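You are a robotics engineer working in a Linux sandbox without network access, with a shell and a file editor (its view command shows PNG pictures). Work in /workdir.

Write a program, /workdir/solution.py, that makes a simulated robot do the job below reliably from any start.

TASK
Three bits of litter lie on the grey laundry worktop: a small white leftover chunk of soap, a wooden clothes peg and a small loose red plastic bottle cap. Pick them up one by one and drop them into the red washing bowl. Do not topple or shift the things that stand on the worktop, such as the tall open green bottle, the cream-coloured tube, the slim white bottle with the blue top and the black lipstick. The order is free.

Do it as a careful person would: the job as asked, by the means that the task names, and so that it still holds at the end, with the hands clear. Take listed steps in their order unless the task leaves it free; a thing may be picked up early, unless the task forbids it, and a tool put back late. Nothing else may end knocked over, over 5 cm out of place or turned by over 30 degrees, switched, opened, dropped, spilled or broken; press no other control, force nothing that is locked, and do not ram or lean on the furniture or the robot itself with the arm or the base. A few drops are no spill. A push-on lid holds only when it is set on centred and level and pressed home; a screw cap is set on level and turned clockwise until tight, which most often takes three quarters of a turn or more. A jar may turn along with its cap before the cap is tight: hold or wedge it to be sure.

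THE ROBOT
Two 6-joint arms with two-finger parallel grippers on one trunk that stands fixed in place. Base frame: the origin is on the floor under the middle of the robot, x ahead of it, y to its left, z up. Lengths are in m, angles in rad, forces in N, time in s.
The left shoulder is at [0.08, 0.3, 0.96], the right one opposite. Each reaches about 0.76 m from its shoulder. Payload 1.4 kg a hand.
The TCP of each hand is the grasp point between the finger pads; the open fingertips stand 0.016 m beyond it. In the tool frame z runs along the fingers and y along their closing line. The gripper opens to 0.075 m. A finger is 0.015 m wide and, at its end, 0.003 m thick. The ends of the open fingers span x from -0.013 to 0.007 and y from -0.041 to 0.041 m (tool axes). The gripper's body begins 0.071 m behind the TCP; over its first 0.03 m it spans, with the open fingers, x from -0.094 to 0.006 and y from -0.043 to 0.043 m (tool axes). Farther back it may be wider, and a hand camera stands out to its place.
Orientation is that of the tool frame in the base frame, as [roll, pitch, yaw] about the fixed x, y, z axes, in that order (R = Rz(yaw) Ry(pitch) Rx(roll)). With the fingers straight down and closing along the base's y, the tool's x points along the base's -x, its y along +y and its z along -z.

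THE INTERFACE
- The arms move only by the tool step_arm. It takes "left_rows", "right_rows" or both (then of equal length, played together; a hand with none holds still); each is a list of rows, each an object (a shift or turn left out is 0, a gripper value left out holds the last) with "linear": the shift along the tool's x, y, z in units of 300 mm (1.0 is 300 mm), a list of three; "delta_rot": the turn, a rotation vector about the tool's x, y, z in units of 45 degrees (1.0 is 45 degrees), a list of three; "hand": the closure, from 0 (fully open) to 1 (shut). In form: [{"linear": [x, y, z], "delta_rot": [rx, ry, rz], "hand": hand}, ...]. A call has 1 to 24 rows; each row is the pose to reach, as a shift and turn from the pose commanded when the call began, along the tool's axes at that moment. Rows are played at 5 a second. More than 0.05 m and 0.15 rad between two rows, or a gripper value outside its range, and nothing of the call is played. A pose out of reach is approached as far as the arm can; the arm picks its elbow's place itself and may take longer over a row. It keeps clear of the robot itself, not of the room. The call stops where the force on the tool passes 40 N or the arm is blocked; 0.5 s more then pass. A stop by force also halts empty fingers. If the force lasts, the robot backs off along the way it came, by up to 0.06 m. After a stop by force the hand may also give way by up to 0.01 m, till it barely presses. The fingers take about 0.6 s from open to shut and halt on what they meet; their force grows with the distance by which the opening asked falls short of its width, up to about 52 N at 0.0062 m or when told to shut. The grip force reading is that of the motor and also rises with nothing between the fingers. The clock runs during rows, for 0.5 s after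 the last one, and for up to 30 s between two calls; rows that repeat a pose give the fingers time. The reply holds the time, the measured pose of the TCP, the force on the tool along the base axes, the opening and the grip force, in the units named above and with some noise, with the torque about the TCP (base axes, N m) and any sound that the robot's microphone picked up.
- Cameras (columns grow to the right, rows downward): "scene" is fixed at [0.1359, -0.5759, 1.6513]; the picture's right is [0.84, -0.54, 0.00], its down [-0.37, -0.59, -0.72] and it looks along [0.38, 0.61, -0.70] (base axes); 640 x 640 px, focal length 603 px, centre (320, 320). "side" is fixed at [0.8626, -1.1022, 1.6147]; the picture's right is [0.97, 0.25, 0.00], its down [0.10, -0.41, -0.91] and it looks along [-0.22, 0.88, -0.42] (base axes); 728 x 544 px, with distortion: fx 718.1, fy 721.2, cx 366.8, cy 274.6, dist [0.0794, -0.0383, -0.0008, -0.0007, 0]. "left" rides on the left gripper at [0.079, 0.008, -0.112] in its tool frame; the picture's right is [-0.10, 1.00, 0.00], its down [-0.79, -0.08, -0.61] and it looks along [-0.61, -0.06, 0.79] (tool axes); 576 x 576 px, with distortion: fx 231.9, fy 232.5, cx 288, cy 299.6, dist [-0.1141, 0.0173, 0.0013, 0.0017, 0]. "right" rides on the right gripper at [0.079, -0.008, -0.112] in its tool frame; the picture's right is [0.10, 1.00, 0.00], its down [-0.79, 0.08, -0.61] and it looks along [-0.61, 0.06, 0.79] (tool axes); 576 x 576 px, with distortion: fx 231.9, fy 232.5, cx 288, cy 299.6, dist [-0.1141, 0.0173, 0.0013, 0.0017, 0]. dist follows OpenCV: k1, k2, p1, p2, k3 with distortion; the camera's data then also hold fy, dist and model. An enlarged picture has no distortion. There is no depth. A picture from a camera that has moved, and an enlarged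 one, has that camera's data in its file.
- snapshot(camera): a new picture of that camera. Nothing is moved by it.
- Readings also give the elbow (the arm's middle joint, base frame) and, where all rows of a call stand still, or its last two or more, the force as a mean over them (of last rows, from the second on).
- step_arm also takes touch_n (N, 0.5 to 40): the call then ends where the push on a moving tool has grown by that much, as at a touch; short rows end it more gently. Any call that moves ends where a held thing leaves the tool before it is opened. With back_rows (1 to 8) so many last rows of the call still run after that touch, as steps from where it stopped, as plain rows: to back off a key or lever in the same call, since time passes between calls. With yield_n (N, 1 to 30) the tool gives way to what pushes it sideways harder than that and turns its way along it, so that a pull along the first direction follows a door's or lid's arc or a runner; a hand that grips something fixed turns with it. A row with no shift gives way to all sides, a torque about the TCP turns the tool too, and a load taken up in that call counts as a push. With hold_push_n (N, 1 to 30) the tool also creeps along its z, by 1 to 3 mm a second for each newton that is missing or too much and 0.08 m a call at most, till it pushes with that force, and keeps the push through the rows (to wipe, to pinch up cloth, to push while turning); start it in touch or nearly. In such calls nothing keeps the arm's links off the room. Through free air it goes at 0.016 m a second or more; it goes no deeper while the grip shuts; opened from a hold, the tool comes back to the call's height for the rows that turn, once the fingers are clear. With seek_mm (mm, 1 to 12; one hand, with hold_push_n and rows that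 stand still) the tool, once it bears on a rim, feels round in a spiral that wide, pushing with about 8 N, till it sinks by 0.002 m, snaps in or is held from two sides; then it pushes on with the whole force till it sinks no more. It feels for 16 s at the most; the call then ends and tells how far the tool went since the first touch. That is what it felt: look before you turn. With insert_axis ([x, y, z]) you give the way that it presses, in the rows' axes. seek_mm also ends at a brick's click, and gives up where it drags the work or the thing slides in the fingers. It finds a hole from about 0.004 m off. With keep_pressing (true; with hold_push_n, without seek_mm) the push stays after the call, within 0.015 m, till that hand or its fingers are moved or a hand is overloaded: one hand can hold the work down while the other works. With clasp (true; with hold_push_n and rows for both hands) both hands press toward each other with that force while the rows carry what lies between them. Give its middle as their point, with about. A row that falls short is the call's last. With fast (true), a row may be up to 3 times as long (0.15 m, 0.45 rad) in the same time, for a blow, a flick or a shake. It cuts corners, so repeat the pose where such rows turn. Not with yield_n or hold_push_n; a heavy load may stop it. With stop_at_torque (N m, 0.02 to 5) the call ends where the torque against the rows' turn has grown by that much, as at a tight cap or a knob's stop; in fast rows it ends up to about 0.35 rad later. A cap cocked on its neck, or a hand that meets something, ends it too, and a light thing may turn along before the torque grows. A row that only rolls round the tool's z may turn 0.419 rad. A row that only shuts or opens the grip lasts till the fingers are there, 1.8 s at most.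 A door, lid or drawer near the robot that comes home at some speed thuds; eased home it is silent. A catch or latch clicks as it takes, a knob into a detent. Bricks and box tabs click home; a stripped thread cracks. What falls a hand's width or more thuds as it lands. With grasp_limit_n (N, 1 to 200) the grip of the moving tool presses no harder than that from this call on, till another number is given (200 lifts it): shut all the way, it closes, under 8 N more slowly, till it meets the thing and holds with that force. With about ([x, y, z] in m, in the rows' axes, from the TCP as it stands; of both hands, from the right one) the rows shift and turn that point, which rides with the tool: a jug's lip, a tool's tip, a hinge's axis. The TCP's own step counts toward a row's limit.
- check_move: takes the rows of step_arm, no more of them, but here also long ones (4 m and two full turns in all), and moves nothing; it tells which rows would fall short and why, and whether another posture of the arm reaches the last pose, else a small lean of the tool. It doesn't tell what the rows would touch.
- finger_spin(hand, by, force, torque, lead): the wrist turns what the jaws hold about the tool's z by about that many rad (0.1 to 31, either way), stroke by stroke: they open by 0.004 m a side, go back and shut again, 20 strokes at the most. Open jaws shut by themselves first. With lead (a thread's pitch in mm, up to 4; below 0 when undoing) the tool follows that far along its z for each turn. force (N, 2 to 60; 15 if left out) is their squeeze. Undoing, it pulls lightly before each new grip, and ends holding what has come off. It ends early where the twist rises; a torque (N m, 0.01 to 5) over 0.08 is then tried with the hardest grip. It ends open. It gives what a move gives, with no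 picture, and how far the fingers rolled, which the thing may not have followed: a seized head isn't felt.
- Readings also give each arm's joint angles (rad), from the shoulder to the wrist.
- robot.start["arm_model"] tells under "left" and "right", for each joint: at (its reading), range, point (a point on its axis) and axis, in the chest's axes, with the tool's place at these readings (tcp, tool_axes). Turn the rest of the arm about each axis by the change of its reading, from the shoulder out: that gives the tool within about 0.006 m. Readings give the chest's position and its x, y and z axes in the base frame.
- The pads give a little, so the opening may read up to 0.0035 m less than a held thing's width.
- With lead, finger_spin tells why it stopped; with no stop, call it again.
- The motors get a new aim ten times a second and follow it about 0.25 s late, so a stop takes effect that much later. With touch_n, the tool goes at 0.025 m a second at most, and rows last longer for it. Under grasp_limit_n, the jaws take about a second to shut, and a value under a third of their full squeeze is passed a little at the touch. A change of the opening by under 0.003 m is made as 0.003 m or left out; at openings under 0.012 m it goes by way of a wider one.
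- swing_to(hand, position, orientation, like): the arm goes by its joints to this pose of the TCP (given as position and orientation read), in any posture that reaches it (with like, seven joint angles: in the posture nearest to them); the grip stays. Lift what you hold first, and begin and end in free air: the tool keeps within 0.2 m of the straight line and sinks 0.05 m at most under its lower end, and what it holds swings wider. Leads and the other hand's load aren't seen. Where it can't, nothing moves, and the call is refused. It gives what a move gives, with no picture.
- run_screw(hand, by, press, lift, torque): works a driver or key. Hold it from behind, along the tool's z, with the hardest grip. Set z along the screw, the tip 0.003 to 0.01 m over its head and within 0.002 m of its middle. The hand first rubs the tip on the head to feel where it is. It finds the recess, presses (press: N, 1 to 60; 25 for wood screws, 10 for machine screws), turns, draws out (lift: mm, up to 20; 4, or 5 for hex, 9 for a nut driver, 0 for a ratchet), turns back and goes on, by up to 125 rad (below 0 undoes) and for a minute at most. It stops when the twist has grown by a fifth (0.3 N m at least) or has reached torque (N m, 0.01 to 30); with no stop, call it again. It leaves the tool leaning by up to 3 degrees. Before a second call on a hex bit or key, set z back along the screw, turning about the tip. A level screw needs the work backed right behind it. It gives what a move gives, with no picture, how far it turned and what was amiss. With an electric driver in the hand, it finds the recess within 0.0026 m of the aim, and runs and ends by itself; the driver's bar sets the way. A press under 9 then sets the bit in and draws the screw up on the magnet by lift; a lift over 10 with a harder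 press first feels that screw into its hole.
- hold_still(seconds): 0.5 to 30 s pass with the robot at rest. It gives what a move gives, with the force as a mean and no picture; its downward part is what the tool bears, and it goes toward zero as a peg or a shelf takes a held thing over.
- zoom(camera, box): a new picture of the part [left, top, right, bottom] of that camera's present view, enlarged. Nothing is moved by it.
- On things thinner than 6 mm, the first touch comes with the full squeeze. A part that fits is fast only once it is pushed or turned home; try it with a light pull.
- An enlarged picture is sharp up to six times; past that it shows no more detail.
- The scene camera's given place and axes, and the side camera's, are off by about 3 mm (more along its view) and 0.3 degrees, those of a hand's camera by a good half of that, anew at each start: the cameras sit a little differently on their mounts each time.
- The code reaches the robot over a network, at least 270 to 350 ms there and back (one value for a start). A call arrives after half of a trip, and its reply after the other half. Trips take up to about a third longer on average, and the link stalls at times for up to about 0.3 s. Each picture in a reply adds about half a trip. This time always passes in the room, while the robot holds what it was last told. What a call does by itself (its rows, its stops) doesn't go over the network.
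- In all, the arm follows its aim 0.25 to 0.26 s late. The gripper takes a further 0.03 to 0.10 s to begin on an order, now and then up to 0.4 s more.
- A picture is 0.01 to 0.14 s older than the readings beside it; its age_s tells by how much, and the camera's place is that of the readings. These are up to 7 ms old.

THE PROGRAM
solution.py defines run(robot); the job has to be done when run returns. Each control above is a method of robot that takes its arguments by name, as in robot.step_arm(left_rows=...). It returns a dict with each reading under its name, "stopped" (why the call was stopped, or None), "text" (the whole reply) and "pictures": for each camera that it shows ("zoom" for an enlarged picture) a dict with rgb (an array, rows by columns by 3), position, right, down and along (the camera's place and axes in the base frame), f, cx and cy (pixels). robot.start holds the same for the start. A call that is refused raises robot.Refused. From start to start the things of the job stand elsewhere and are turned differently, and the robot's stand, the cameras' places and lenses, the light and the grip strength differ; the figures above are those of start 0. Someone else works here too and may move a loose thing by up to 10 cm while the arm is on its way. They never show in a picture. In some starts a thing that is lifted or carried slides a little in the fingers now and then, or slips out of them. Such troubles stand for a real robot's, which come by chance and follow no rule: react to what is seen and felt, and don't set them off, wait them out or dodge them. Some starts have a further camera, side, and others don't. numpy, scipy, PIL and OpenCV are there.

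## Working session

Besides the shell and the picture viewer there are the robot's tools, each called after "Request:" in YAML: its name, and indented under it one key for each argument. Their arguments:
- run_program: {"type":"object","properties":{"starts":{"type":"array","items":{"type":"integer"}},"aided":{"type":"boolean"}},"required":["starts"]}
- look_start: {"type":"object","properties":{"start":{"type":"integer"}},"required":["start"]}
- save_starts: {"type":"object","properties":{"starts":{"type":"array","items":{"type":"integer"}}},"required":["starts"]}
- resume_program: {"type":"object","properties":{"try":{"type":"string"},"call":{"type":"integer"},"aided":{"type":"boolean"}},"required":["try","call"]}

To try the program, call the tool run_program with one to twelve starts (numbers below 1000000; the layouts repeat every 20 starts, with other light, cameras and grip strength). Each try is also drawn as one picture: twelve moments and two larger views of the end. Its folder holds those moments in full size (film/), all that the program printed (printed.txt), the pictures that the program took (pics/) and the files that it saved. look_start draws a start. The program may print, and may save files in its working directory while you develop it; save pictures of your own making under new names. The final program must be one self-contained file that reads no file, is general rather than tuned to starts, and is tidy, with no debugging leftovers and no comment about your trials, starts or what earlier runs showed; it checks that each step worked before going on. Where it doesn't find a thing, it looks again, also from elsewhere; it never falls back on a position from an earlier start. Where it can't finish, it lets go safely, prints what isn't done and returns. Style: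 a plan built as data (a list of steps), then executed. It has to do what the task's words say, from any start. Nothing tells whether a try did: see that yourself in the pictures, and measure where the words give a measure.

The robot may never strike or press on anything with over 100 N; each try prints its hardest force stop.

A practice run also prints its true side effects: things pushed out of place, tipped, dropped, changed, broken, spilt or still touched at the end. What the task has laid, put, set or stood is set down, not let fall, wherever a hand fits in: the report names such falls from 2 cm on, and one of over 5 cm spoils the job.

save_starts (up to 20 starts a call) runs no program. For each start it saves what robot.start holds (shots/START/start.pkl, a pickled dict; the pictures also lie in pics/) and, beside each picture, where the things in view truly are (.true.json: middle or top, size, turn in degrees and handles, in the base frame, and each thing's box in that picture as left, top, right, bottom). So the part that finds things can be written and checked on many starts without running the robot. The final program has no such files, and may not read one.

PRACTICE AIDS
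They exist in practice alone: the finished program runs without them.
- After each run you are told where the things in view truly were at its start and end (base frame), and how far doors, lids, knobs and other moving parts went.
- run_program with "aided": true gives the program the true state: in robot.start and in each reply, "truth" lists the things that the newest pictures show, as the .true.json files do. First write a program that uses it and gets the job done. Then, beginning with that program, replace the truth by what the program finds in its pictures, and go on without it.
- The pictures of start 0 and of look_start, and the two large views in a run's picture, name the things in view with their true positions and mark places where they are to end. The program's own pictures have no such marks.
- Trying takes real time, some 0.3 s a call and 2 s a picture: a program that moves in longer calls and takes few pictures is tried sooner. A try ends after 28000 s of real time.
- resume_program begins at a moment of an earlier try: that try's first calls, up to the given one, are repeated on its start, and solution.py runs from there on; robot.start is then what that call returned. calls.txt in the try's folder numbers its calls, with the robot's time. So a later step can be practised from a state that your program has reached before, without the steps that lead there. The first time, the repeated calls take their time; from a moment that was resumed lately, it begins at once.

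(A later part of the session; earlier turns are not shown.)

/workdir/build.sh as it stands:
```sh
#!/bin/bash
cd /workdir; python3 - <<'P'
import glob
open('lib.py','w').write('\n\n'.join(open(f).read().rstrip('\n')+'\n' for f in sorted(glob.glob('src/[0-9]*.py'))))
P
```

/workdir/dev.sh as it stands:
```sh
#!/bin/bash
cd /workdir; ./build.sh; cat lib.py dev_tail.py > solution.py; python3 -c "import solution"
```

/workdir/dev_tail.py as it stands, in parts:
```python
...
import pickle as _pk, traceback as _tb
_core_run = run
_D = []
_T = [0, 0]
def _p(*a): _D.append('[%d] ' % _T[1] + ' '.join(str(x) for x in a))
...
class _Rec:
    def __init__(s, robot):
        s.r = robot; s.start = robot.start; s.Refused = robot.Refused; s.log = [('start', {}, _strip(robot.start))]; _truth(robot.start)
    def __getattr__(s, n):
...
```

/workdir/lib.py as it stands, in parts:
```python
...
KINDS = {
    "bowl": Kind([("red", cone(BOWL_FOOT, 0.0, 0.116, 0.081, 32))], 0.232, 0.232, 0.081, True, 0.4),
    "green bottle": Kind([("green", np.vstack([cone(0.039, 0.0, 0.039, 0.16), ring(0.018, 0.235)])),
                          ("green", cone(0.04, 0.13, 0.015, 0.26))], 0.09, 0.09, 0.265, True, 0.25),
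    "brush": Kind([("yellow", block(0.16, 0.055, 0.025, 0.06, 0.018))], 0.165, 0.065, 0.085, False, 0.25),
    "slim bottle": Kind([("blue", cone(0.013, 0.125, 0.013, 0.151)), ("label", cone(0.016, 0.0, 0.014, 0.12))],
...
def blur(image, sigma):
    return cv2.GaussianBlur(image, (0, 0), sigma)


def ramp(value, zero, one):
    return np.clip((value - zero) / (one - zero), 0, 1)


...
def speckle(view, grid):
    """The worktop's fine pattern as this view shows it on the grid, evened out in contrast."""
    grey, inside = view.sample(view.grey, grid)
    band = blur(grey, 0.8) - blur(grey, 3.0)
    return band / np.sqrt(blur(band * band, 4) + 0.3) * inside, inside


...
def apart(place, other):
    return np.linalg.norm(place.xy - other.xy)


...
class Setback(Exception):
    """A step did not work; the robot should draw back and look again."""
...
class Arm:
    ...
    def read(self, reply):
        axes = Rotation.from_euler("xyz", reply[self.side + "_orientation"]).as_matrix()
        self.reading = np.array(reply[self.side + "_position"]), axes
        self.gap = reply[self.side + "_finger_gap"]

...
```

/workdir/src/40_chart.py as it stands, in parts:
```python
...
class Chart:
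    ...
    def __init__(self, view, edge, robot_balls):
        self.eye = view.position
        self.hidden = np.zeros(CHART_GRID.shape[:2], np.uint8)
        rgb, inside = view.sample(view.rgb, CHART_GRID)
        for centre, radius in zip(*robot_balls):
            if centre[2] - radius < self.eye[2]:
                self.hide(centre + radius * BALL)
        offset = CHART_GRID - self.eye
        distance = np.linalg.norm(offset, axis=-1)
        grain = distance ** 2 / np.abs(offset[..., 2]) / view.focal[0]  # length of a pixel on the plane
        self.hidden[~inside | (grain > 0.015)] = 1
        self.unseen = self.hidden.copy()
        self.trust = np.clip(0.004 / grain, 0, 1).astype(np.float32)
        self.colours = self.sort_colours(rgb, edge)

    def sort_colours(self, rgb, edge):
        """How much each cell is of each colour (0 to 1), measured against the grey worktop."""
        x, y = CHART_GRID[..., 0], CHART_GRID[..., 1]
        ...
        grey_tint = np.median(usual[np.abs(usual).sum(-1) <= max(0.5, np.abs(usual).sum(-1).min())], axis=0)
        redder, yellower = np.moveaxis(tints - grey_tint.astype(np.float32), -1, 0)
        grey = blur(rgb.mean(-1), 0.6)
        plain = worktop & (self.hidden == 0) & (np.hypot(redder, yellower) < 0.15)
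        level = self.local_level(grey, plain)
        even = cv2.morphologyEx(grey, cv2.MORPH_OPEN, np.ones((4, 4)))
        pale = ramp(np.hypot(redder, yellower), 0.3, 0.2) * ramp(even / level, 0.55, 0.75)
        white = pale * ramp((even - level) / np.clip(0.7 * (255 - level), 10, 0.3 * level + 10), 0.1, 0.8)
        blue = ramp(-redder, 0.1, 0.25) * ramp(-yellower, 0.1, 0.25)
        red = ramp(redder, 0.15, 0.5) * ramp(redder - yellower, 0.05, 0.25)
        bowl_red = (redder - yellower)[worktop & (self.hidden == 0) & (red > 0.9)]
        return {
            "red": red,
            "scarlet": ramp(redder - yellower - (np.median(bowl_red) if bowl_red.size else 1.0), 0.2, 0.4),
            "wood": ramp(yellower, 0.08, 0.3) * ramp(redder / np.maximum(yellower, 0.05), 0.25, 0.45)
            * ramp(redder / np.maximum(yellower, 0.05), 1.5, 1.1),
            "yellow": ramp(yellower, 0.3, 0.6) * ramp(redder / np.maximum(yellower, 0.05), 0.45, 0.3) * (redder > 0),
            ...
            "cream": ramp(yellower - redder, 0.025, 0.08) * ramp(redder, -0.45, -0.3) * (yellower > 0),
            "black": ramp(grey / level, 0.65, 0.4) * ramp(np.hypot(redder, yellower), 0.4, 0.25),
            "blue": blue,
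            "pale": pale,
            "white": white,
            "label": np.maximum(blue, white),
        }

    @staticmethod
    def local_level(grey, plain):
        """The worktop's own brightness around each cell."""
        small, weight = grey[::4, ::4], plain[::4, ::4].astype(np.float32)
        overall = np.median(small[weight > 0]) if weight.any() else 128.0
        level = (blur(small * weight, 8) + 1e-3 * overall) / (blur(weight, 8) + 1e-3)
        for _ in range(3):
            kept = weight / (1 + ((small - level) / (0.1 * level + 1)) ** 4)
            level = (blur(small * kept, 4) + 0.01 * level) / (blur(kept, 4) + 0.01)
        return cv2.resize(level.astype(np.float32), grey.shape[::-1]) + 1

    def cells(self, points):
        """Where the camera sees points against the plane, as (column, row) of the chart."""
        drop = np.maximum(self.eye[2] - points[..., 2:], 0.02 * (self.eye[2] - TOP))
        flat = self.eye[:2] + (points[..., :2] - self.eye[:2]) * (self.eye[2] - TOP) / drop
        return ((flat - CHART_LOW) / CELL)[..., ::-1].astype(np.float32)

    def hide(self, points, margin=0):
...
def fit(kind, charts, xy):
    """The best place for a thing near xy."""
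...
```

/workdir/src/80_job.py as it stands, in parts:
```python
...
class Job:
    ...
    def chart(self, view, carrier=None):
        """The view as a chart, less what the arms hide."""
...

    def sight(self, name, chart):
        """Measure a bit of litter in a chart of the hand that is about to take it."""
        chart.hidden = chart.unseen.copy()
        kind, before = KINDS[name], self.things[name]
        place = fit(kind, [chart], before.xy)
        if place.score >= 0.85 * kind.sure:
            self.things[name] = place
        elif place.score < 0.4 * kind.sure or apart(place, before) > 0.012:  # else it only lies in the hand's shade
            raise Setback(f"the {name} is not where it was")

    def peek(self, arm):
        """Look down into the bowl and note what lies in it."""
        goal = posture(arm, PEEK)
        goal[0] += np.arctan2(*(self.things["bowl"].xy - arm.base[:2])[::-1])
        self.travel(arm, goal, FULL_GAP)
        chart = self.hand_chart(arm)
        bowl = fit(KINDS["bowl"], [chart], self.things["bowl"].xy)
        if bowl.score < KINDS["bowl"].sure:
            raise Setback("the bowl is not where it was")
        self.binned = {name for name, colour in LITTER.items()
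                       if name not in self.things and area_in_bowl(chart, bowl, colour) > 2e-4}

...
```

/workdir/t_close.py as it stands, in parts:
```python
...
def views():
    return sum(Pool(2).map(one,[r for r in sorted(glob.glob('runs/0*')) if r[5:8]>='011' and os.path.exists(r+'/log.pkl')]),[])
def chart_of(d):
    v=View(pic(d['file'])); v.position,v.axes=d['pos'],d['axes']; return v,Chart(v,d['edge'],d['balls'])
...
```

View /tmp/v.png

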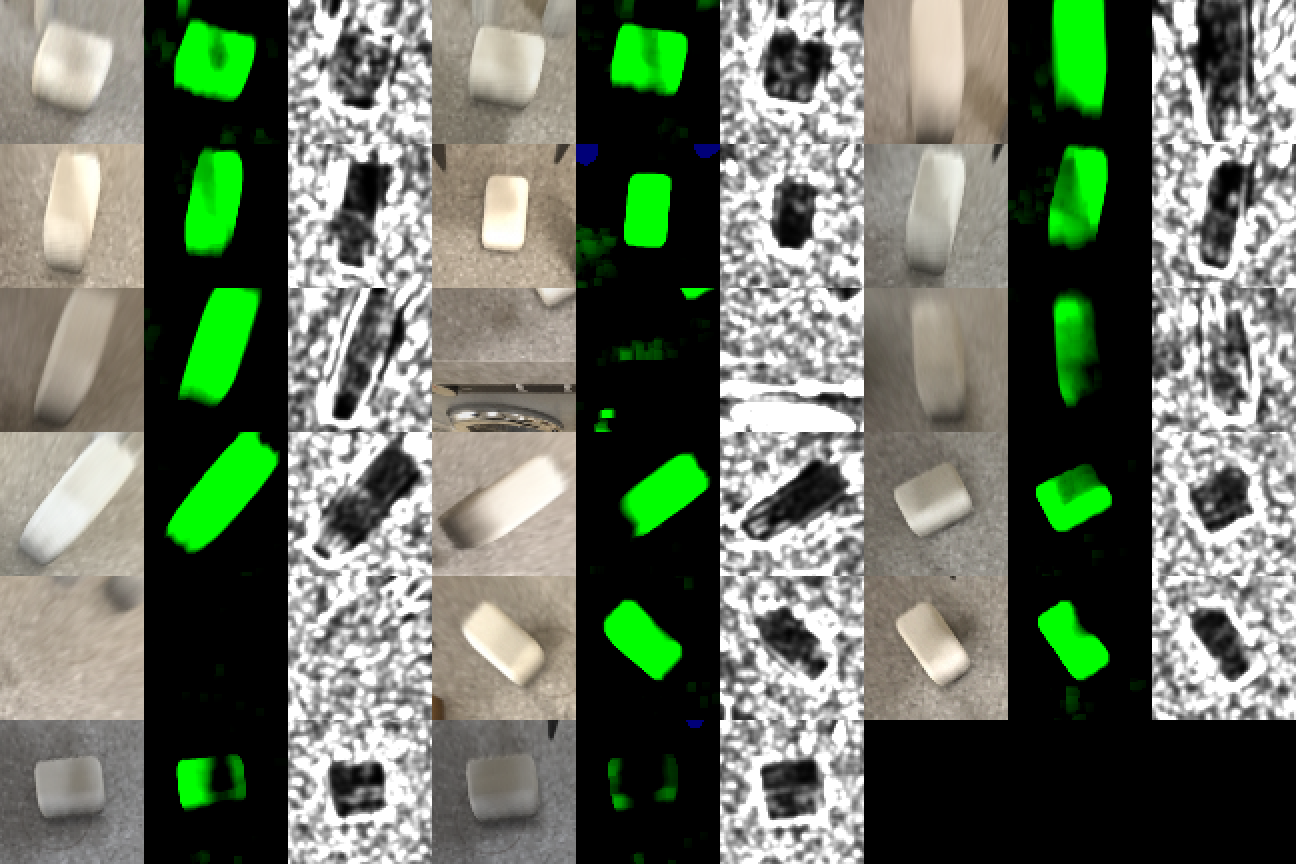

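```bash
cd /workdir; python3 - <<'P'
f='src/40_chart.py'; s=open(f).read()
def rep(a,b):
    global s
    assert s.count(a)==1,(s.count(a),a)
    s=s.replace(a,b)
rep('''        self.colours = self.sort_colours(rgb, edge)

    def sort_colours(self, rgb, edge):
''','''        self.colours = self.sort_colours(rgb, edge, ramp(distance, 0.35, 0.3))

    def sort_colours(self, rgb, edge, close):
''')
rep('''        blue = ramp(-redder, 0.1, 0.25)''','''        # In the hand's shade, white is no brighter than the worktop, but it still has no speckle.
        white = np.maximum(white, close * pale * self.smoothness(grey, plain))
        blue = ramp(-redder, 0.1, 0.25)''')
rep('''    def cells(self, points):
''','''    @staticmethod
    def smoothness(grey, plain):
        """How much less speckled each cell is than the worktop around it (0 to 1)."""
        log, weight = np.log(grey + 8), plain.astype(np.float32)
        rough = blur(np.abs(log - cv2.medianBlur(log, 5)), 1.2)
        usual = blur(rough * weight, 14) / (blur(weight, 14) + 1e-3)
        return ramp(cv2.morphologyEx(rough, cv2.MORPH_CLOSE, np.ones((3, 3))) / (usual + 1e-4), 0.7, 0.4)

    def cells(self, points):
''')
open(f,'w').write(s)
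P
./build.sh; cat > t_close2.py <<'P'
from t_close import *
def ev(d):
    v,ch=chart_of(d); k=KINDS[d['name']]; p=fit(k,[ch],d['xy']); neg=[]
    for a in np.arange(8)*np.pi/4:
        xy=d['xy']+0.09*np.array([np.cos(a),np.sin(a)])
        if xy[0]>d['edge']+0.02:
            q=fit(k,[ch],xy)
            if np.linalg.norm(q.xy-xy)<0.012: neg.append(q.score)
    return f"{d['run'][2:]:10s}{'H' if d['half'] else ' '} {d['score']:.2f}->{p.score:.2f} d{np.round(1000*(p.xy-d['xy']))} yaw {np.degrees(p.yaw)%180:.0f} neg {max(neg+[0]):.2f}"
if __name__=='__main__':
    V=[d for d in views() if d['name']==sys.argv[1]]
    R=Pool(2).map(ev,V)
    for i in range(0,len(R),2): print(' | '.join(R[i:i+2]))
P
time python3 t_close2.py soap
```

```text
1_start1    0.68->0.69 d[-0.0 -1.0] yaw 64 neg 0.04 | 1_start1  H 0.60->0.63 d[-1.0 -1.0] yaw 69 neg 0.14
1_start4    0.62->0.68 d[-0.0 -1.0] yaw 83 neg 0.11 | 1_start4  H 0.56->0.63 d[ 0.0  0.0] yaw 85 neg 0.23
1_start8    0.63->0.65 d[ 0.0 -1.0] yaw 3 neg 0.30 | 1_start8  H 0.52->0.53 d[ 0.0 -1.0] yaw 3 neg 0.06
2_start14   0.67->0.70 d[ 0.0  0.0] yaw 170 neg 0.07 | 2_start14 H 0.60->0.65 d[-1.0 -1.0] yaw 170 neg 0.07
2_start15   0.71->0.72 d[-1.0 -1.0] yaw 175 neg 0.07 | 2_start15 H 0.70->0.71 d[-0.0 -1.0] yaw 175 neg 0.05
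2_start18   0.63->0.68 d[ 1.0 -1.0] yaw 168 neg 0.05 | 2_start18 H 0.46->0.54 d[-0.0 -1.0] yaw 168 neg 0.05
2_start19   0.67->0.65 d[ 0.0 -2.0] yaw 158 neg 0.05 | 2_start19 H 0.61->0.63 d[-1.0 -2.0] yaw 159 neg 0.08
2_start5    0.67->0.69 d[ 0.0  0.0] yaw 29 neg 0.06 | 2_start5  H 0.05->0.06 d[-3.0 13.0] yaw 105 neg 0.03
2_start5    0.63->0.67 d[-1.0 -2.0] yaw 29 neg 0.05 | 2_start5  H 0.53->0.64 d[ 4.0 -1.0] yaw 28 neg 0.04
2_start9    0.62->0.63 d[ 0.0  0.0] yaw 2 neg 0.08 | 2_start9  H 0.28->0.41 d[-3.0 -2.0] yaw 0 neg 0.06
2_start9    0.65->0.62 d[ 2.0 -0.0] yaw 177 neg 0.05 | 2_start9  H 0.29->0.44 d[-3.0 -4.0] yaw 0 neg 0.08
2_start9    0.64->0.63 d[ 2.0 -0.0] yaw 177 neg 0.06 | 2_start9  H 0.34->0.52 d[-2.0 -4.0] yaw 3 neg 0.09
3_start10   0.69->0.67 d[-2.0 -1.0] yaw 140 neg 0.06 | 3_start10 H 0.64->0.64 d[-3.0 -1.0] yaw 138 neg 0.14
3_start11   0.54->0.57 d[ 0.0  0.0] yaw 125 neg 0.05 | 3_start11 H 0.51->0.57 d[-3.0 -2.0] yaw 126 neg 0.07
3_start12   0.60->0.66 d[-1.0 -0.0] yaw 114 neg 0.06 | 3_start12 H 0.51->0.62 d[ 1.0  0.0] yaw 109 neg 0.06
3_start13   0.61->0.66 d[ 0.0 -1.0] yaw 119 neg 0.11 | 3_start13 H 0.00->0.06 d[ 0.0  0.0] yaw 90 neg 0.11
3_start13   0.50->0.57 d[ 1.0 -1.0] yaw 125 neg 0.01 | 3_start13 H 0.44->0.54 d[ 1.0 -3.0] yaw 118 neg 0.13
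3_start16   0.69->0.71 d[ 1.0  1.0] yaw 47 neg 0.09 | 3_start16 H 0.67->0.70 d[-0.0  0.0] yaw 47 neg 0.12
3_start17   0.65->0.68 d[ 1.0  1.0] yaw 35 neg 0.04 | 3_start17 H 0.62->0.67 d[ 2.0  1.0] yaw 36 neg 0.05
3_start7    0.33->0.55 d[ 2.0  0.0] yaw 95 neg 0.03 | 3_start7  H 0.07->0.46 d[ 3.0 -1.0] yaw 92 neg 0.04
3_start7    0.34->0.59 d[ 2.0 -0.0] yaw 93 neg 0.02 | 3_start7  H 0.14->0.53 d[ 6.0 -1.0] yaw 92 neg 0.06
3_start7    0.32->0.56 d[ 0.0 -0.0] yaw 97 neg 0.03 | 3_start7  H 0.09->0.48 d[ 4.0 -3.0] yaw 92 neg 0.03
3_start7    0.33->0.57 d[ 1.0  0.0] yaw 93 neg 0.03 | 3_start7  H 0.10->0.50 d[ 5.0 -1.0] yaw 93 neg 0.03
3_start7    0.35->0.56 d[ 2.0  0.0] yaw 93 neg 0.03 | 3_start7  H 0.08->0.48 d[ 5.0 -2.0] yaw 93 neg 0.03
3_start7    0.34->0.57 d[ 0.0 -1.0] yaw 95 neg 0.03 | 3_start7  H 0.07->0.47 d[ 2.0 -1.0] yaw 92 neg 0.04
real	0m5.748s
user	0m9.019s
sys	0m1.058s
```

```bash
cd /workdir; ls -d shots/* | wc -l; for d in shots/*; do ls $d/pics | grep -q side || echo -n "$d "; done; echo; python3 - <<'P'
f='src/80_job.py'; s=open(f).read()
def rep(a,b):
    global s
    assert s.count(a)==1,(s.count(a),a)
    s=s.replace(a,b)
a=s.index('    def sight(self, name, chart):'); b=s.index('    def peek(self, arm):')
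s=s[:a]+'''    def sight(self, name, chart):
        """Measure a bit of litter in a chart of the hand that is about to take it.

        If the hand sees it dimly, or again misses what the other cameras keep finding, their place stands.
        """
        chart.hidden = chart.unseen.copy()
        kind, before = KINDS[name], self.things[name]
        place = fit(kind, [chart], before.xy)
        dim = place.score > 0.5 * kind.sure and apart(place, before) < 0.012
        if place.score >= 0.85 * kind.sure:
            self.things[name] = place
        elif not dim and self.setbacks[name] < 3:
            raise Setback(f"the {name} is not where it was")

'''+s[b:]
open(f,'w').write(s)
P
./dev.sh; time python3 t_plan.py '[0,1,2]' 1
```

```text
60

 0 soap:r c9 L33 e0.78/0.72 drop h145 r30 e0.77
 1 soap:r c5 L40 e0.84/0.77 drop h140 r50 e0.60
 2 soap:r c5 L32 e0.72/0.73 drop h135 r50 e0.60
 3 soap:r c4 L32 e0.83/0.77 drop h135 r15 e0.72
 4 soap:r c5 L44 e1.16/0.99 drop h140 r30 e0.69
 5 soap:r c6 L40 e0.67/0.75 drop h140 r70 e0.58
 6 soap:r c3 L40 e0.76/0.71 drop h140 r30 e0.70
 7 soap:r c4 L24 e1.01/0.81 drop h135 r30 e0.77
 8 soap:r c3 L32 e0.79/0.74 drop h140 r30 e0.71
 9 soap:NOGRASP[ 0.79 -0.26]
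10 soap:l c5 L48 e0.58/0.72 drop h135 r15 e0.76
11 soap:r c3 L36 e0.91/0.71 drop h135 r15 e0.71
12 soap:r c4 L24 e0.94/0.74 drop h135 r30 e0.69
13 soap:r c3 L40 e1.03/0.85 drop h140 r30 e0.68
14 soap:r c4 L44 e0.80/0.76 drop h140 r30 e0.72
15 soap:r c3 L36 e0.66/0.71 drop h140 r30 e0.69
16 soap:r c6 L44 e0.98/0.81 drop h130 r15 e0.74
17 soap:r c4 L44 e0.66/0.74 drop h140 r30 e0.73
18 soap:r c11 L52 e0.53/0.71 drop h140 r50 e0.65
19 soap:l c10 L52 e0.48/0.69 drop h140 r15 e0.70
 0 cap:l c2 L24 e1.05/0.86 drop h135 r30 e0.82
 1 cap:l c2 L28 e0.85/0.79 drop h135 r30 e0.66
 2 cap:l c2 L32 e0.81/0.75 drop h130 r15 e0.73
 3 cap:l c2 L28 e0.90/0.84 drop h135 r30 e0.72
 4 cap:l c2 L36 e0.90/0.70 drop h135 r30 e0.78
 5 cap:l c3 L28 e0.78/0.71 drop h135 r30 e0.70
 6 cap:l c2 L28 e0.81/0.74 drop h135 r30 e0.75
 7 cap:l c4 L44 e0.77/0.73 drop h135 r40 e0.66
 8 cap:l c3 L40 e0.69/0.74 drop h135 r30 e0.77
 9 cap:r c3 L40 e0.78/0.73 drop h135 r30 e0.72
10 cap:l c2 L28 e0.97/0.77 drop h130 r15 e0.71
11 cap:l c2 L28 e0.90/0.84 drop h135 r30 e0.76
12 cap:l c4 L48 e0.77/0.73 drop h135 r40 e0.75
13 cap:l c3 L32 e0.94/0.74 drop h135 r30 e0.70
14 cap:l c3 L32 e0.82/0.75 drop h135 r50 e0.65
15 cap:l c2 L24 e1.00/0.80 drop h135 r30 e0.78
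16 cap:l c3 L44 e0.77/0.73 drop h135 r30 e0.70
17 cap:l c2 L28 e0.90/0.83 drop h135 r30 e0.75
18 cap:l c2 L28 e0.82/0.75 drop h135 r30 e0.76
19 cap:l c3 L32 e0.78/0.72 drop h135 r30 e0.62
 0 peg:l c3 L44 e0.82/0.76 drop h135 r15 e0.76
 1 peg:r c5 L44 e0.67/0.72 drop h145 r50 e0.63
 2 peg:l c2 L24 e1.03/0.84 drop h140 r15 e0.70
 3 peg:r c2 L24 e1.00/0.80 drop h140 r15 e0.71
 4 peg:l c3 L36 e0.80/0.75 drop h135 r15 e0.71
 5 peg:l c3 L40 e0.73/0.79 drop h140 r30 e0.74
 6 peg:r c2 L28 e0.96/0.76 drop h140 r15 e0.70
 7 peg:l c4 L48 e0.69/0.76 drop h140 r30 e0.68
 8 peg:r c3 L24 e0.89/0.82 drop h140 r15 e0.65
 9 peg:r c8 L44 e0.88/0.82 drop h135 r15 e0.71
10 peg:r c3 L32 e0.83/0.77 drop h145 r30 e0.58
11 peg:l c3 L40 e0.84/0.79 drop h135 r15 e0.74
12 peg:r c4 L48 e0.67/0.73 drop h140 r30 e0.72
13 peg:r c3 L40 e0.82/0.77 drop h140 r30 e0.72
14 peg:l c4 L40 e0.70/0.75 drop h145 r30 e0.66
15 peg:r c3 L40 e0.76/0.71 drop h140 r30 e0.73
16 peg:r c3 L36 e0.90/0.78 drop h140 r15 e0.78
17 peg:r c3 L32 e0.87/0.81 drop h140 r15 e0.74
18 peg:l c3 L40 e0.75/0.71 drop h140 r15 e0.74
19 peg:l c4 L48 e0.69/0.75 drop h140 r30 e0.66
real	0m40.373s
user	1m17.917s
sys	0m1.447s
```

```bash
cd /workdir; python3 - <<'P'
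f='dev_tail.py'; s=open(f).read()
s=s.replace("s.r = robot; s.start = robot.start;","s.r = robot; s.start = dict(robot.start); s.start['pictures'] = {k: v for k, v in robot.start['pictures'].items() if not (_NO_SIDE and k == 'side')};")
s=s.replace("_core_run = run\n","_core_run = run\n_NO_SIDE = True\n")
open(f,'w').write(s)
P
./dev.sh
```

```text
(no output)
```

Request:
run_program:
  starts: [7,29,20,22,23,26,25,38]
  aided: true

```text
start 7: the program ran to its end; ended at 250 s after 95 calls; force stops 0; side effects: none; picture: runs/014_start7/film.png
truly, at the start (base frame, m): bar of soap middle [0.616, -0.322, 0.918], turned -84.0 degrees; washing bowl middle [0.764, -0.02, 0.95], turned -180.0 degrees; clothes peg middle [0.527, -0.057, 0.915], turned 124.0 degrees; lid middle [0.604, 0.12, 0.924], turned -180.0 degrees; hand cream tube middle [0.771, -0.406, 0.997], turned -105.0 degrees; conditioner bottle middle [0.753, -0.173, 0.981], turned -162.0 degrees; lipstick middle [0.624, 0.28, 0.935], turned -180.0 degrees; tumble dryer start button middle [0.532, -0.232, 0.76], slid to -0.0 (shut 0.0, open 0.002); washing machine start button middle [0.532, 0.374, 0.76], slid to -0.0 (shut 0.0, open 0.002); scrubbing brush middle [0.558, 0.453, 0.952], turned -90.0 degrees; lipstick cap middle [0.624, 0.28, 0.96], turned -180.0 degrees; tumble dryer power button middle [0.532, -0.127, 0.76], slid to -0.0 (shut 0.0, open 0.002); tumble dryer water tank middle [0.606, 0.211, 0.768], slid to 0.0 (shut 0.0, open 0.2); washing machine power button middle [0.532, 0.479, 0.76], slid to -0.0 (shut 0.0, open 0.002); tumble dryer program dial middle [0.524, 0.028, 0.776], turned to -0.0 degrees (shut 0.0, open 315.0); washing machine program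 dial middle [0.524, 0.634, 0.776], turned to -0.0 degrees (shut 0.0, open 315.0)
truly, at the end (base frame, m): bar of soap middle [0.759, -0.028, 0.922], turned -66.0 degrees; washing bowl middle [0.764, -0.02, 0.95], turned -180.0 degrees; clothes peg middle [0.727, -0.035, 0.932], turned -142.0 degrees; lid middle [0.712, -0.012, 0.932], turned 84.0 degrees; hand cream tube middle [0.771, -0.406, 0.997], turned -105.0 degrees; conditioner bottle middle [0.753, -0.173, 0.981], turned -162.0 degrees; lipstick middle [0.624, 0.28, 0.935], turned -180.0 degrees; scrubbing brush middle [0.558, 0.453, 0.952], turned -90.0 degrees; kitchen scale tare button middle [0.532, 0.655, 0.929], slid to -0.0 (shut 0.0, open 0.002)
truly, parts that move: tumble dryer start button slides from 0 (shut) to 2 (open) mm: -0 at the start, -0 to -0 on the way, -0 at the end; washing machine start button slides from 0 (shut) to 2 (open) mm: -0 at the start, -0 to -0 on the way, -0 at the end; tumble dryer power button slides from 0 (shut) to 2 (open) mm: -0 at the start, -0 to -0 on the way, -0 at the end; tumble dryer water tank slides from 0 (shut) to 200 (open) mm: 0 at the start, 0 to 0 on the way, 0 at the end; washing machine power button slides from 0 (shut) to 2 (open) mm: -0 at the start, -0 to -0 on the way, -0 at the end; tumble dryer program dial turns from 0 (shut) to 315 (open) degrees: -0 at the start, -0 to -0 on the way, -0 at the end; washing machine program dial turns from 0 (shut) to 315 (open) degrees: -0 at the start, -0 to -0 on the way, -0 at the end; conditioner flip lid turns from 0 (shut) to 150 (open) degrees: -0 at the start, -0 to -0 on the way, -0 at the end
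The soap is in the bowl.
The cap is in the bowl.
Setback with the peg: the peg is not where it was
The peg is in the bowl.

start 29: the program ran to its end; ended at 258 s after 94 calls; force stops 0; side effects: none; picture: runs/014_start29/film.png
truly, at the start (base frame, m): bar of soap middle [0.703, -0.257, 0.918], turned -177.0 degrees; washing bowl middle [0.73, -0.073, 0.95], turned -180.0 degrees; clothes peg middle [0.484, -0.162, 0.915], turned -73.0 degrees; lid middle [0.57, 0.067, 0.924], turned 180.0 degrees; hand cream tube middle [0.529, -0.385, 0.997], turned 30.0 degrees; conditioner bottle middle [0.713, -0.422, 0.981], turned -42.0 degrees; lipstick middle [0.59, 0.227, 0.935], turned 180.0 degrees; tumble dryer start button middle [0.532, -0.232, 0.76], slid to -0.0 (shut 0.0, open 0.002); washing machine start button middle [0.532, 0.374, 0.76], slid to -0.0 (shut 0.0, open 0.002); lipstick cap middle [0.59, 0.227, 0.96], turned 180.0 degrees; scrubbing brush middle [0.558, 0.453, 0.952], turned -90.0 degrees; tumble dryer power button middle [0.532, -0.127, 0.76], slid to -0.0 (shut 0.0, open 0.002); tumble dryer water tank middle [0.606, 0.211, 0.768], slid to 0.0 (shut 0.0, open 0.2); washing machine power button middle [0.532, 0.479, 0.76], slid to -0.0 (shut 0.0, open 0.002); tumble dryer program dial middle [0.524, 0.028, 0.776], turned to -0.0 degrees (shut 0.0, open 315.0); washing machine program dial middle [0.524, 0.634, 0.776], turned to -0.0 degrees (shut 0.0, open 315.0)
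truly, at the end (base frame, m): bar of soap middle [0.726, -0.08, 0.922], turned -147.0 degrees; washing bowl middle [0.73, -0.073, 0.95], turned -180.0 degrees; clothes peg middle [0.676, -0.071, 0.92], turned -78.0 degrees; lid middle [0.694, -0.023, 0.932], turned -90.0 degrees; hand cream tube middle [0.529, -0.385, 0.997], turned 30.0 degrees; conditioner bottle middle [0.713, -0.422, 0.981], turned -42.0 degrees; lipstick middle [0.59, 0.227, 0.935], turned 180.0 degrees; scrubbing brush middle [0.558, 0.453, 0.952], turned -90.0 degrees; washing machine power button middle [0.532, 0.479, 0.76], slid to -0.0 (shut 0.0, open 0.002); washing machine start button middle [0.532, 0.374, 0.76], slid to -0.0 (shut 0.0, open 0.002)
truly, parts that move: tumble dryer start button slides from 0 (shut) to 2 (open) mm: -0 at the start, -0 to -0 on the way, -0 at the end; washing machine start button slides from 0 (shut) to 2 (open) mm: -0 at the start, -0 to -0 on the way, -0 at the end; tumble dryer power button slides from 0 (shut) to 2 (open) mm: -0 at the start, -0 to -0 on the way, -0 at the end; tumble dryer water tank slides from 0 (shut) to 200 (open) mm: 0 at the start, 0 to 0 on the way, 0 at the end; washing machine power button slides from 0 (shut) to 2 (open) mm: -0 at the start, -0 to -0 on the way, -0 at the end; tumble dryer program dial turns from 0 (shut) to 315 (open) degrees: -0 at the start, -0 to -0 on the way, -0 at the end; washing machine program dial turns from 0 (shut) to 315 (open) degrees: -0 at the start, -0 to -0 on the way, -0 at the end; conditioner flip lid turns from 0 (shut) to 150 (open) degrees: -0 at the start, -0 to -0 on the way, -0 at the end
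The soap is in the bowl.
The cap is in the bowl.
Setback with the peg: the peg is not where it was
The peg is in the bowl.

start 20: the program ran to its end; ended at 207 s after 81 calls; force stops 0; side effects: none; picture: runs/014_start20/film.png
truly, at the start (base frame, m): bar of soap middle [0.604, -0.114, 0.918], turned -161.0 degrees; washing bowl middle [0.73, 0.058, 0.95], turned -180.0 degrees; clothes peg middle [0.555, 0.006, 0.915], turned -157.0 degrees; lid middle [0.57, 0.198, 0.924], turned 180.0 degrees; hand cream tube middle [0.535, -0.265, 0.997], turned 50.0 degrees; conditioner bottle middle [0.623, -0.245, 0.981], turned -97.0 degrees; lipstick middle [0.59, 0.358, 0.935], turned 180.0 degrees; lipstick cap middle [0.59, 0.358, 0.96], turned 180.0 degrees; washing machine start button middle [0.532, 0.424, 0.76], slid to -0.0 (shut 0.0, open 0.002); tumble dryer water tank middle [0.606, 0.261, 0.768], slid to 0.0 (shut 0.0, open 0.2); scrubbing brush middle [0.558, 0.503, 0.952], turned -90.0 degrees; tumble dryer program dial middle [0.524, 0.078, 0.776], turned to -0.0 degrees (shut 0.0, open 315.0); tumble dryer start button middle [0.532, -0.182, 0.76], slid to -0.0 (shut 0.0, open 0.002); washing machine power button middle [0.532, 0.529, 0.76], slid to -0.0 (shut 0.0, open 0.002); tumble dryer power button middle [0.532, -0.077, 0.76], slid to -0.0 (shut 0.0, open 0.002); toilet cleaner bottle middle [0.734, 0.283, 1.041], turned -50.0 degrees
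truly, at the end (base frame, m): bar of soap middle [0.765, 0.09, 0.922], turned -46.0 degrees; washing bowl middle [0.736, 0.059, 0.95], turned -180.0 degrees; clothes peg middle [0.777, 0.063, 0.937], turned -168.0 degrees; lid middle [0.676, 0.081, 0.936], turned -56.0 degrees; hand cream tube middle [0.535, -0.265, 0.997], turned 50.0 degrees; conditioner bottle middle [0.623, -0.245, 0.981], turned -97.0 degrees; lipstick middle [0.59, 0.358, 0.935], turned 180.0 degrees; scrubbing brush middle [0.558, 0.503, 0.952], turned -90.0 degrees; kitchen scale tare button middle [0.532, 0.705, 0.929], slid to -0.0 (shut 0.0, open 0.002); lipstick cap middle [0.59, 0.358, 0.96], turned 180.0 degrees
truly, parts that move: washing machine start button slides from 0 (shut) to 2 (open) mm: -0 at the start, -0 to -0 on the way, -0 at the end; tumble dryer water tank slides from 0 (shut) to 200 (open) mm: 0 at the start, 0 to 0 on the way, 0 at the end; tumble dryer program dial turns from 0 (shut) to 315 (open) degrees: -0 at the start, -0 to -0 on the way, -0 at the end; tumble dryer start button slides from 0 (shut) to 2 (open) mm: -0 at the start, -0 to -0 on the way, -0 at the end; washing machine power button slides from 0 (shut) to 2 (open) mm: -0 at the start, -0 to -0 on the way, -0 at the end; tumble dryer power button slides from 0 (shut) to 2 (open) mm: -0 at the start, -0 to -0 on the way, -0 at the end; conditioner flip lid turns from 0 (shut) to 150 (open) degrees: -0 at the start, -0 to -0 on the way, -0 at the end; kitchen scale tare button slides from 0 (shut) to 2 (open) mm: -0 at the start, -0 to -0 on the way, -0 at the end
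The soap is in the bowl.
The cap is in the bowl.
The peg is in the bowl.

start 22: the program ran to its end; ended at 291 s after 101 calls; force stops 0; side effects: none; picture: runs/014_start22/film.png
truly, at the start (base frame, m): bar of soap middle [0.486, -0.1, 0.918], turned -92.0 degrees; washing bowl middle [0.73, 0.119, 0.95], turned -180.0 degrees; clothes peg middle [0.525, 0.196, 0.915], turned 149.0 degrees; lid middle [0.57, 0.259, 0.924], turned 180.0 degrees; hand cream tube middle [0.683, -0.261, 0.997], turned -66.0 degrees; conditioner bottle middle [0.817, -0.2, 0.981], turned -16.0 degrees; lipstick middle [0.59, 0.419, 0.935], turned 180.0 degrees; tumble dryer program dial middle [0.524, 0.128, 0.776], turned to -0.0 degrees (shut 0.0, open 315.0); tumble dryer water tank middle [0.606, 0.311, 0.768], slid to 0.0 (shut 0.0, open 0.2); lipstick cap middle [0.59, 0.419, 0.96], turned 180.0 degrees; tumble dryer start button middle [0.532, -0.132, 0.76], slid to -0.0 (shut 0.0, open 0.002); washing machine start button middle [0.532, 0.474, 0.76], slid to -0.0 (shut 0.0, open 0.002); scrubbing brush middle [0.558, 0.553, 0.952], turned -90.0 degrees; tumble dryer power button middle [0.532, -0.027, 0.76], slid to -0.0 (shut 0.0, open 0.002); washing machine power button middle [0.532, 0.579, 0.76], slid to -0.0 (shut 0.0, open 0.002); toilet cleaner bottle middle [0.745, 0.316, 1.041], turned -155.0 degrees
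truly, at the end (base frame, m): bar of soap middle [0.686, 0.088, 0.95], turned 43.0 degrees; washing bowl middle [0.73, 0.119, 0.95], turned -180.0 degrees; clothes peg middle [0.717, 0.088, 0.92], turned 98.0 degrees; lid middle [0.775, 0.154, 0.928], turned 95.0 degrees; hand cream tube middle [0.683, -0.261, 0.997], turned -66.0 degrees; conditioner bottle middle [0.817, -0.2, 0.981], turned -16.0 degrees; lipstick middle [0.59, 0.419, 0.935], turned 180.0 degrees; scrubbing brush middle [0.558, 0.553, 0.952], turned -90.0 degrees; lipstick cap middle [0.59, 0.419, 0.96], turned 180.0 degrees; kitchen scale tare button middle [0.532, 0.755, 0.929], slid to -0.0 (shut 0.0, open 0.002)
truly, parts that move: tumble dryer program dial turns from 0 (shut) to 315 (open) degrees: -0 at the start, -0 to -0 on the way, -0 at the end; tumble dryer water tank slides from 0 (shut) to 200 (open) mm: 0 at the start, 0 to 0 on the way, 0 at the end; tumble dryer start button slides from 0 (shut) to 2 (open) mm: -0 at the start, -0 to -0 on the way, -0 at the end; washing machine start button slides from 0 (shut) to 2 (open) mm: -0 at the start, -0 to -0 on the way, -0 at the end; tumble dryer power button slides from 0 (shut) to 2 (open) mm: -0 at the start, -0 to -0 on the way, -0 at the end; washing machine power button slides from 0 (shut) to 2 (open) mm: -0 at the start, -0 to -0 on the way, -0 at the end; kitchen scale tare button slides from 0 (shut) to 2 (open) mm: -0 at the start, -0 to -0 on the way, -0 at the end; washing machine program dial turns from 0 (shut) to 315 (open) degrees: -0 at the start, -0 to -0 on the way, -0 at the end
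Setback with the soap: the soap has been moved
The cap is in the bowl.
The peg is in the bowl.
The soap is in the bowl.

start 23: the program ran to its end; ended at 202 s after 74 calls; force stops 0; side effects: none; picture: runs/014_start23/film.png
truly, at the start (base frame, m): bar of soap middle [0.609, -0.158, 0.918], turned -1.0 degrees; washing bowl middle [0.73, 0.014, 0.95], turned -180.0 degrees; clothes peg middle [0.531, -0.066, 0.915], turned -139.0 degrees; lid middle [0.57, 0.154, 0.924], turned 180.0 degrees; hand cream tube middle [0.524, -0.356, 0.997], turned -98.0 degrees; conditioner bottle middle [0.726, -0.243, 0.981], turned -89.0 degrees; lipstick middle [0.59, 0.314, 0.935], turned 180.0 degrees; washing machine start button middle [0.532, 0.374, 0.76], slid to -0.0 (shut 0.0, open 0.002); lipstick cap middle [0.59, 0.314, 0.96], turned 180.0 degrees; scrubbing brush middle [0.558, 0.453, 0.952], turned -90.0 degrees; tumble dryer water tank middle [0.606, 0.211, 0.768], slid to 0.0 (shut 0.0, open 0.2); washing machine power button middle [0.532, 0.479, 0.76], slid to -0.0 (shut 0.0, open 0.002); tumble dryer start button middle [0.532, -0.232, 0.76], slid to -0.0 (shut 0.0, open 0.002); tumble dryer power button middle [0.532, -0.127, 0.76], slid to -0.0 (shut 0.0, open 0.002); tumble dryer program dial middle [0.524, 0.028, 0.776], turned to -0.0 degrees (shut 0.0, open 315.0); washing machine program dial middle [0.524, 0.634, 0.776], turned to -0.0 degrees (shut 0.0, open 315.0)
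truly, at the end (base frame, m): bar of soap middle [0.779, 0.025, 0.934], turned -43.0 degrees; washing bowl middle [0.73, 0.013, 0.95], turned -180.0 degrees; clothes peg middle [0.765, -0.003, 0.92], turned 122.0 degrees; lid middle [0.688, 0.035, 0.932], turned -113.0 degrees; hand cream tube middle [0.524, -0.356, 0.997], turned -98.0 degrees; conditioner bottle middle [0.726, -0.243, 0.981], turned -89.0 degrees; lipstick middle [0.59, 0.314, 0.935], turned 180.0 degrees; scrubbing brush middle [0.558, 0.453, 0.952], turned -90.0 degrees; kitchen scale tare button middle [0.532, 0.655, 0.929], slid to -0.0 (shut 0.0, open 0.002); lipstick cap middle [0.59, 0.314, 0.96], turned 180.0 degrees
truly, parts that move: washing machine start button slides from 0 (shut) to 2 (open) mm: -0 at the start, -0 to -0 on the way, -0 at the end; tumble dryer water tank slides from 0 (shut) to 200 (open) mm: 0 at the start, 0 to 0 on the way, 0 at the end; washing machine power button slides from 0 (shut) to 2 (open) mm: -0 at the start, -0 to -0 on the way, -0 at the end; tumble dryer start button slides from 0 (shut) to 2 (open) mm: -0 at the start, -0 to -0 on the way, -0 at the end; tumble dryer power button slides from 0 (shut) to 2 (open) mm: -0 at the start, -0 to -0 on the way, -0 at the end; tumble dryer program dial turns from 0 (shut) to 315 (open) degrees: -0 at the start, -0 to -0 on the way, -0 at the end; washing machine program dial turns from 0 (shut) to 315 (open) degrees: -0 at the start, -0 to -0 on the way, -0 at the end; kitchen scale tare button slides from 0 (shut) to 2 (open) mm: -0 at the start, -0 to -0 on the way, -0 at the end
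The soap is in the bowl.
The cap is in the bowl.
The peg is in the bowl.

start 26: the program ran to its end; ended at 251 s after 93 calls; force stops 0; side effects: none; picture: runs/014_start26/film.png
truly, at the start (base frame, m): bar of soap middle [0.592, -0.191, 0.918], turned -148.0 degrees; washing bowl middle [0.73, 0.017, 0.95], turned -180.0 degrees; clothes peg middle [0.508, -0.133, 0.915], turned -7.0 degrees; lid middle [0.57, 0.157, 0.924], turned 180.0 degrees; hand cream tube middle [0.742, -0.326, 0.997], turned 179.0 degrees; conditioner bottle middle [0.764, -0.242, 0.981], turned 59.0 degrees; lipstick middle [0.59, 0.317, 0.935], turned 180.0 degrees; lipstick cap middle [0.59, 0.317, 0.96], turned 180.0 degrees; tumble dryer water tank middle [0.606, 0.311, 0.768], slid to 0.0 (shut 0.0, open 0.2); tumble dryer program dial middle [0.524, 0.128, 0.776], turned to -0.0 degrees (shut 0.0, open 315.0); tumble dryer start button middle [0.532, -0.132, 0.76], slid to -0.0 (shut 0.0, open 0.002); scrubbing brush middle [0.558, 0.553, 0.952], turned -90.0 degrees; tumble dryer power button middle [0.532, -0.027, 0.76], slid to -0.0 (shut 0.0, open 0.002); washing machine power button middle [0.532, 0.579, 0.76], slid to -0.0 (shut 0.0, open 0.002); toilet cleaner bottle middle [0.761, 0.306, 1.041], turned 22.0 degrees; conditioner flip lid middle [0.764, -0.242, 1.057], turned to -0.0 degrees (shut 0.0, open 150.0)
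truly, at the end (base frame, m): bar of soap middle [0.711, 0.004, 0.922], turned -70.0 degrees; washing bowl middle [0.73, 0.017, 0.95], turned -180.0 degrees; clothes peg middle [0.708, 0.057, 0.92], turned -26.0 degrees; lid middle [0.665, 0.006, 0.932], turned 16.0 degrees; hand cream tube middle [0.742, -0.326, 0.997], turned 179.0 degrees; conditioner bottle middle [0.764, -0.242, 0.981], turned 59.0 degrees; lipstick middle [0.59, 0.317, 0.935], turned 180.0 degrees; scrubbing brush middle [0.558, 0.553, 0.952], turned -90.0 degrees; kitchen scale tare button middle [0.532, 0.755, 0.929], slid to -0.0 (shut 0.0, open 0.002); lipstick cap middle [0.59, 0.317, 0.96], turned 180.0 degrees
truly, parts that move: tumble dryer water tank slides from 0 (shut) to 200 (open) mm: 0 at the start, 0 to 0 on the way, 0 at the end; tumble dryer program dial turns from 0 (shut) to 315 (open) degrees: -0 at the start, -0 to -0 on the way, -0 at the end; tumble dryer start button slides from 0 (shut) to 2 (open) mm: -0 at the start, -0 to -0 on the way, -0 at the end; tumble dryer power button slides from 0 (shut) to 2 (open) mm: -0 at the start, -0 to -0 on the way, -0 at the end; washing machine power button slides from 0 (shut) to 2 (open) mm: -0 at the start, -0 to -0 on the way, -0 at the end; conditioner flip lid turns from 0 (shut) to 150 (open) degrees: -0 at the start, -0 to -0 on the way, -0 at the end; kitchen scale tare button slides from 0 (shut) to 2 (open) mm: -0 at the start, -0 to -0 on the way, -0 at the end; washing machine program dial turns from 0 (shut) to 315 (open) degrees: -0 at the start, -0 to -0 on the way, -0 at the end
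Setback with the soap: the soap is not where it was
The cap is in the bowl.
The peg is in the bowl.
The soap is in the bowl.

start 25: the program ran to its end; ended at 196 s after 76 calls; force stops 0; side effects: none; picture: runs/014_start25/film.png
truly, at the start (base frame, m): bar of soap middle [0.544, -0.11, 0.918], turned -153.0 degrees; washing bowl middle [0.78, 0.061, 0.95], turned -180.0 degrees; clothes peg middle [0.604, 0.153, 0.915], turned -15.0 degrees; lid middle [0.62, 0.201, 0.924], turned 180.0 degrees; hand cream tube middle [0.792, -0.26, 0.997], turned 53.0 degrees; conditioner bottle middle [0.906, -0.279, 0.981], turned -69.0 degrees; lipstick middle [0.64, 0.361, 0.935], turned 180.0 degrees; tumble dryer start button middle [0.582, -0.182, 0.76], slid to -0.0 (shut 0.0, open 0.002); lipstick cap middle [0.64, 0.361, 0.96], turned 180.0 degrees; tumble dryer water tank middle [0.656, 0.261, 0.768], slid to 0.0 (shut 0.0, open 0.2); scrubbing brush middle [0.608, 0.503, 0.952], turned -90.0 degrees; tumble dryer program dial middle [0.574, 0.078, 0.776], turned to -0.0 degrees (shut 0.0, open 315.0); tumble dryer power button middle [0.582, -0.077, 0.76], slid to -0.0 (shut 0.0, open 0.002); washing machine power button middle [0.582, 0.529, 0.76], slid to -0.0 (shut 0.0, open 0.002); washing machine program dial middle [0.574, 0.684, 0.776], turned to -0.0 degrees (shut 0.0, open 315.0); kitchen scale tare button middle [0.582, 0.705, 0.929], slid to -0.0 (shut 0.0, open 0.002)
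truly, at the end (base frame, m): bar of soap middle [0.779, 0.058, 0.922], turned -136.0 degrees; washing bowl middle [0.78, 0.061, 0.95], turned -180.0 degrees; clothes peg middle [0.802, 0.026, 0.919], turned 36.0 degrees; lid middle [0.798, 0.12, 0.932], turned -149.0 degrees; hand cream tube middle [0.792, -0.26, 0.997], turned 53.0 degrees; conditioner bottle middle [0.906, -0.279, 0.981], turned -69.0 degrees; lipstick middle [0.64, 0.361, 0.935], turned 180.0 degrees; scrubbing brush middle [0.608, 0.503, 0.952], turned -90.0 degrees; kitchen scale tare button middle [0.582, 0.705, 0.929], slid to -0.0 (shut 0.0, open 0.002)
truly, parts that move: tumble dryer start button slides from 0 (shut) to 2 (open) mm: -0 at the start, -0 to -0 on the way, -0 at the end; tumble dryer water tank slides from 0 (shut) to 200 (open) mm: 0 at the start, 0 to 0 on the way, 0 at the end; tumble dryer program dial turns from 0 (shut) to 315 (open) degrees: -0 at the start, -0 to -0 on the way, -0 at the end; tumble dryer power button slides from 0 (shut) to 2 (open) mm: -0 at the start, -0 to -0 on the way, -0 at the end; washing machine power button slides from 0 (shut) to 2 (open) mm: -0 at the start, -0 to -0 on the way, -0 at the end; washing machine program dial turns from 0 (shut) to 315 (open) degrees: -0 at the start, -0 to -0 on the way, -0 at the end; kitchen scale tare button slides from 0 (shut) to 2 (open) mm: -0 at the start, -0 to -0 on the way, -0 at the end; washing machine start button slides from 0 (shut) to 2 (open) mm: -0 at the start, -0 to -0 on the way, -0 at the end
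The soap is in the bowl.
The cap is in the bowl.
The peg is in the bowl.

start 38: the program ran to its end; ended at 213 s after 80 calls; force stops 0; side effects: none; picture: runs/014_start38/film.png
truly, at the start (base frame, m): bar of soap middle [0.663, -0.076, 0.918], turned 167.0 degrees; washing bowl middle [0.78, 0.079, 0.95], turned -180.0 degrees; clothes peg middle [0.546, -0.023, 0.915], turned -47.0 degrees; lid middle [0.62, 0.219, 0.924], turned 180.0 degrees; hand cream tube middle [0.741, -0.255, 0.997], turned -65.0 degrees; conditioner bottle middle [0.876, -0.235, 0.981], turned -99.0 degrees; lipstick middle [0.64, 0.379, 0.935], turned 180.0 degrees; tumble dryer program dial middle [0.574, 0.178, 0.776], turned to -0.0 degrees (shut 0.0, open 315.0); lipstick cap middle [0.64, 0.379, 0.96], turned 180.0 degrees; tumble dryer water tank middle [0.656, 0.361, 0.768], slid to 0.0 (shut 0.0, open 0.2); tumble dryer start button middle [0.582, -0.082, 0.76], slid to -0.0 (shut 0.0, open 0.002); washing machine start button middle [0.582, 0.524, 0.76], slid to -0.0 (shut 0.0, open 0.002); tumble dryer power button middle [0.582, 0.023, 0.76], slid to -0.0 (shut 0.0, open 0.002); scrubbing brush middle [0.608, 0.603, 0.952], turned -90.0 degrees; washing machine power button middle [0.582, 0.629, 0.76], slid to -0.0 (shut 0.0, open 0.002); toilet cleaner bottle middle [0.826, 0.332, 1.041], turned 94.0 degrees
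truly, at the end (base frame, m): bar of soap middle [0.797, 0.093, 0.922], turned -50.0 degrees; washing bowl middle [0.778, 0.078, 0.95], turned 180.0 degrees; clothes peg middle [0.783, 0.016, 0.92], turned -4.0 degrees; lid middle [0.734, 0.091, 0.932], turned -107.0 degrees; hand cream tube middle [0.741, -0.255, 0.997], turned -65.0 degrees; conditioner bottle middle [0.876, -0.235, 0.981], turned -99.0 degrees; lipstick middle [0.64, 0.379, 0.935], turned 180.0 degrees; scrubbing brush middle [0.608, 0.603, 0.952], turned -90.0 degrees
truly, parts that move: tumble dryer program dial turns from 0 (shut) to 315 (open) degrees: -0 at the start, -0 to -0 on the way, -0 at the end; tumble dryer water tank slides from 0 (shut) to 200 (open) mm: 0 at the start, 0 to 0 on the way, 0 at the end; tumble dryer start button slides from 0 (shut) to 2 (open) mm: -0 at the start, -0 to -0 on the way, -0 at the end; washing machine start button slides from 0 (shut) to 2 (open) mm: -0 at the start, -0 to -0 on the way, -0 at the end; tumble dryer power button slides from 0 (shut) to 2 (open) mm: -0 at the start, -0 to -0 on the way, -0 at the end; washing machine power button slides from 0 (shut) to 2 (open) mm: -0 at the start, -0 to -0 on the way, -0 at the end; conditioner flip lid turns from 0 (shut) to 150 (open) degrees: -0 at the start, -0 to -0 on the way, -0 at the end; second spray bottle trigger turns from 0 (shut) to 20 (open) degrees: -0 at the start, -0 to -0 on the way, -0 at the end
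The soap is in the bowl.
The cap is in the bowl.
The peg is in the bowl.
```

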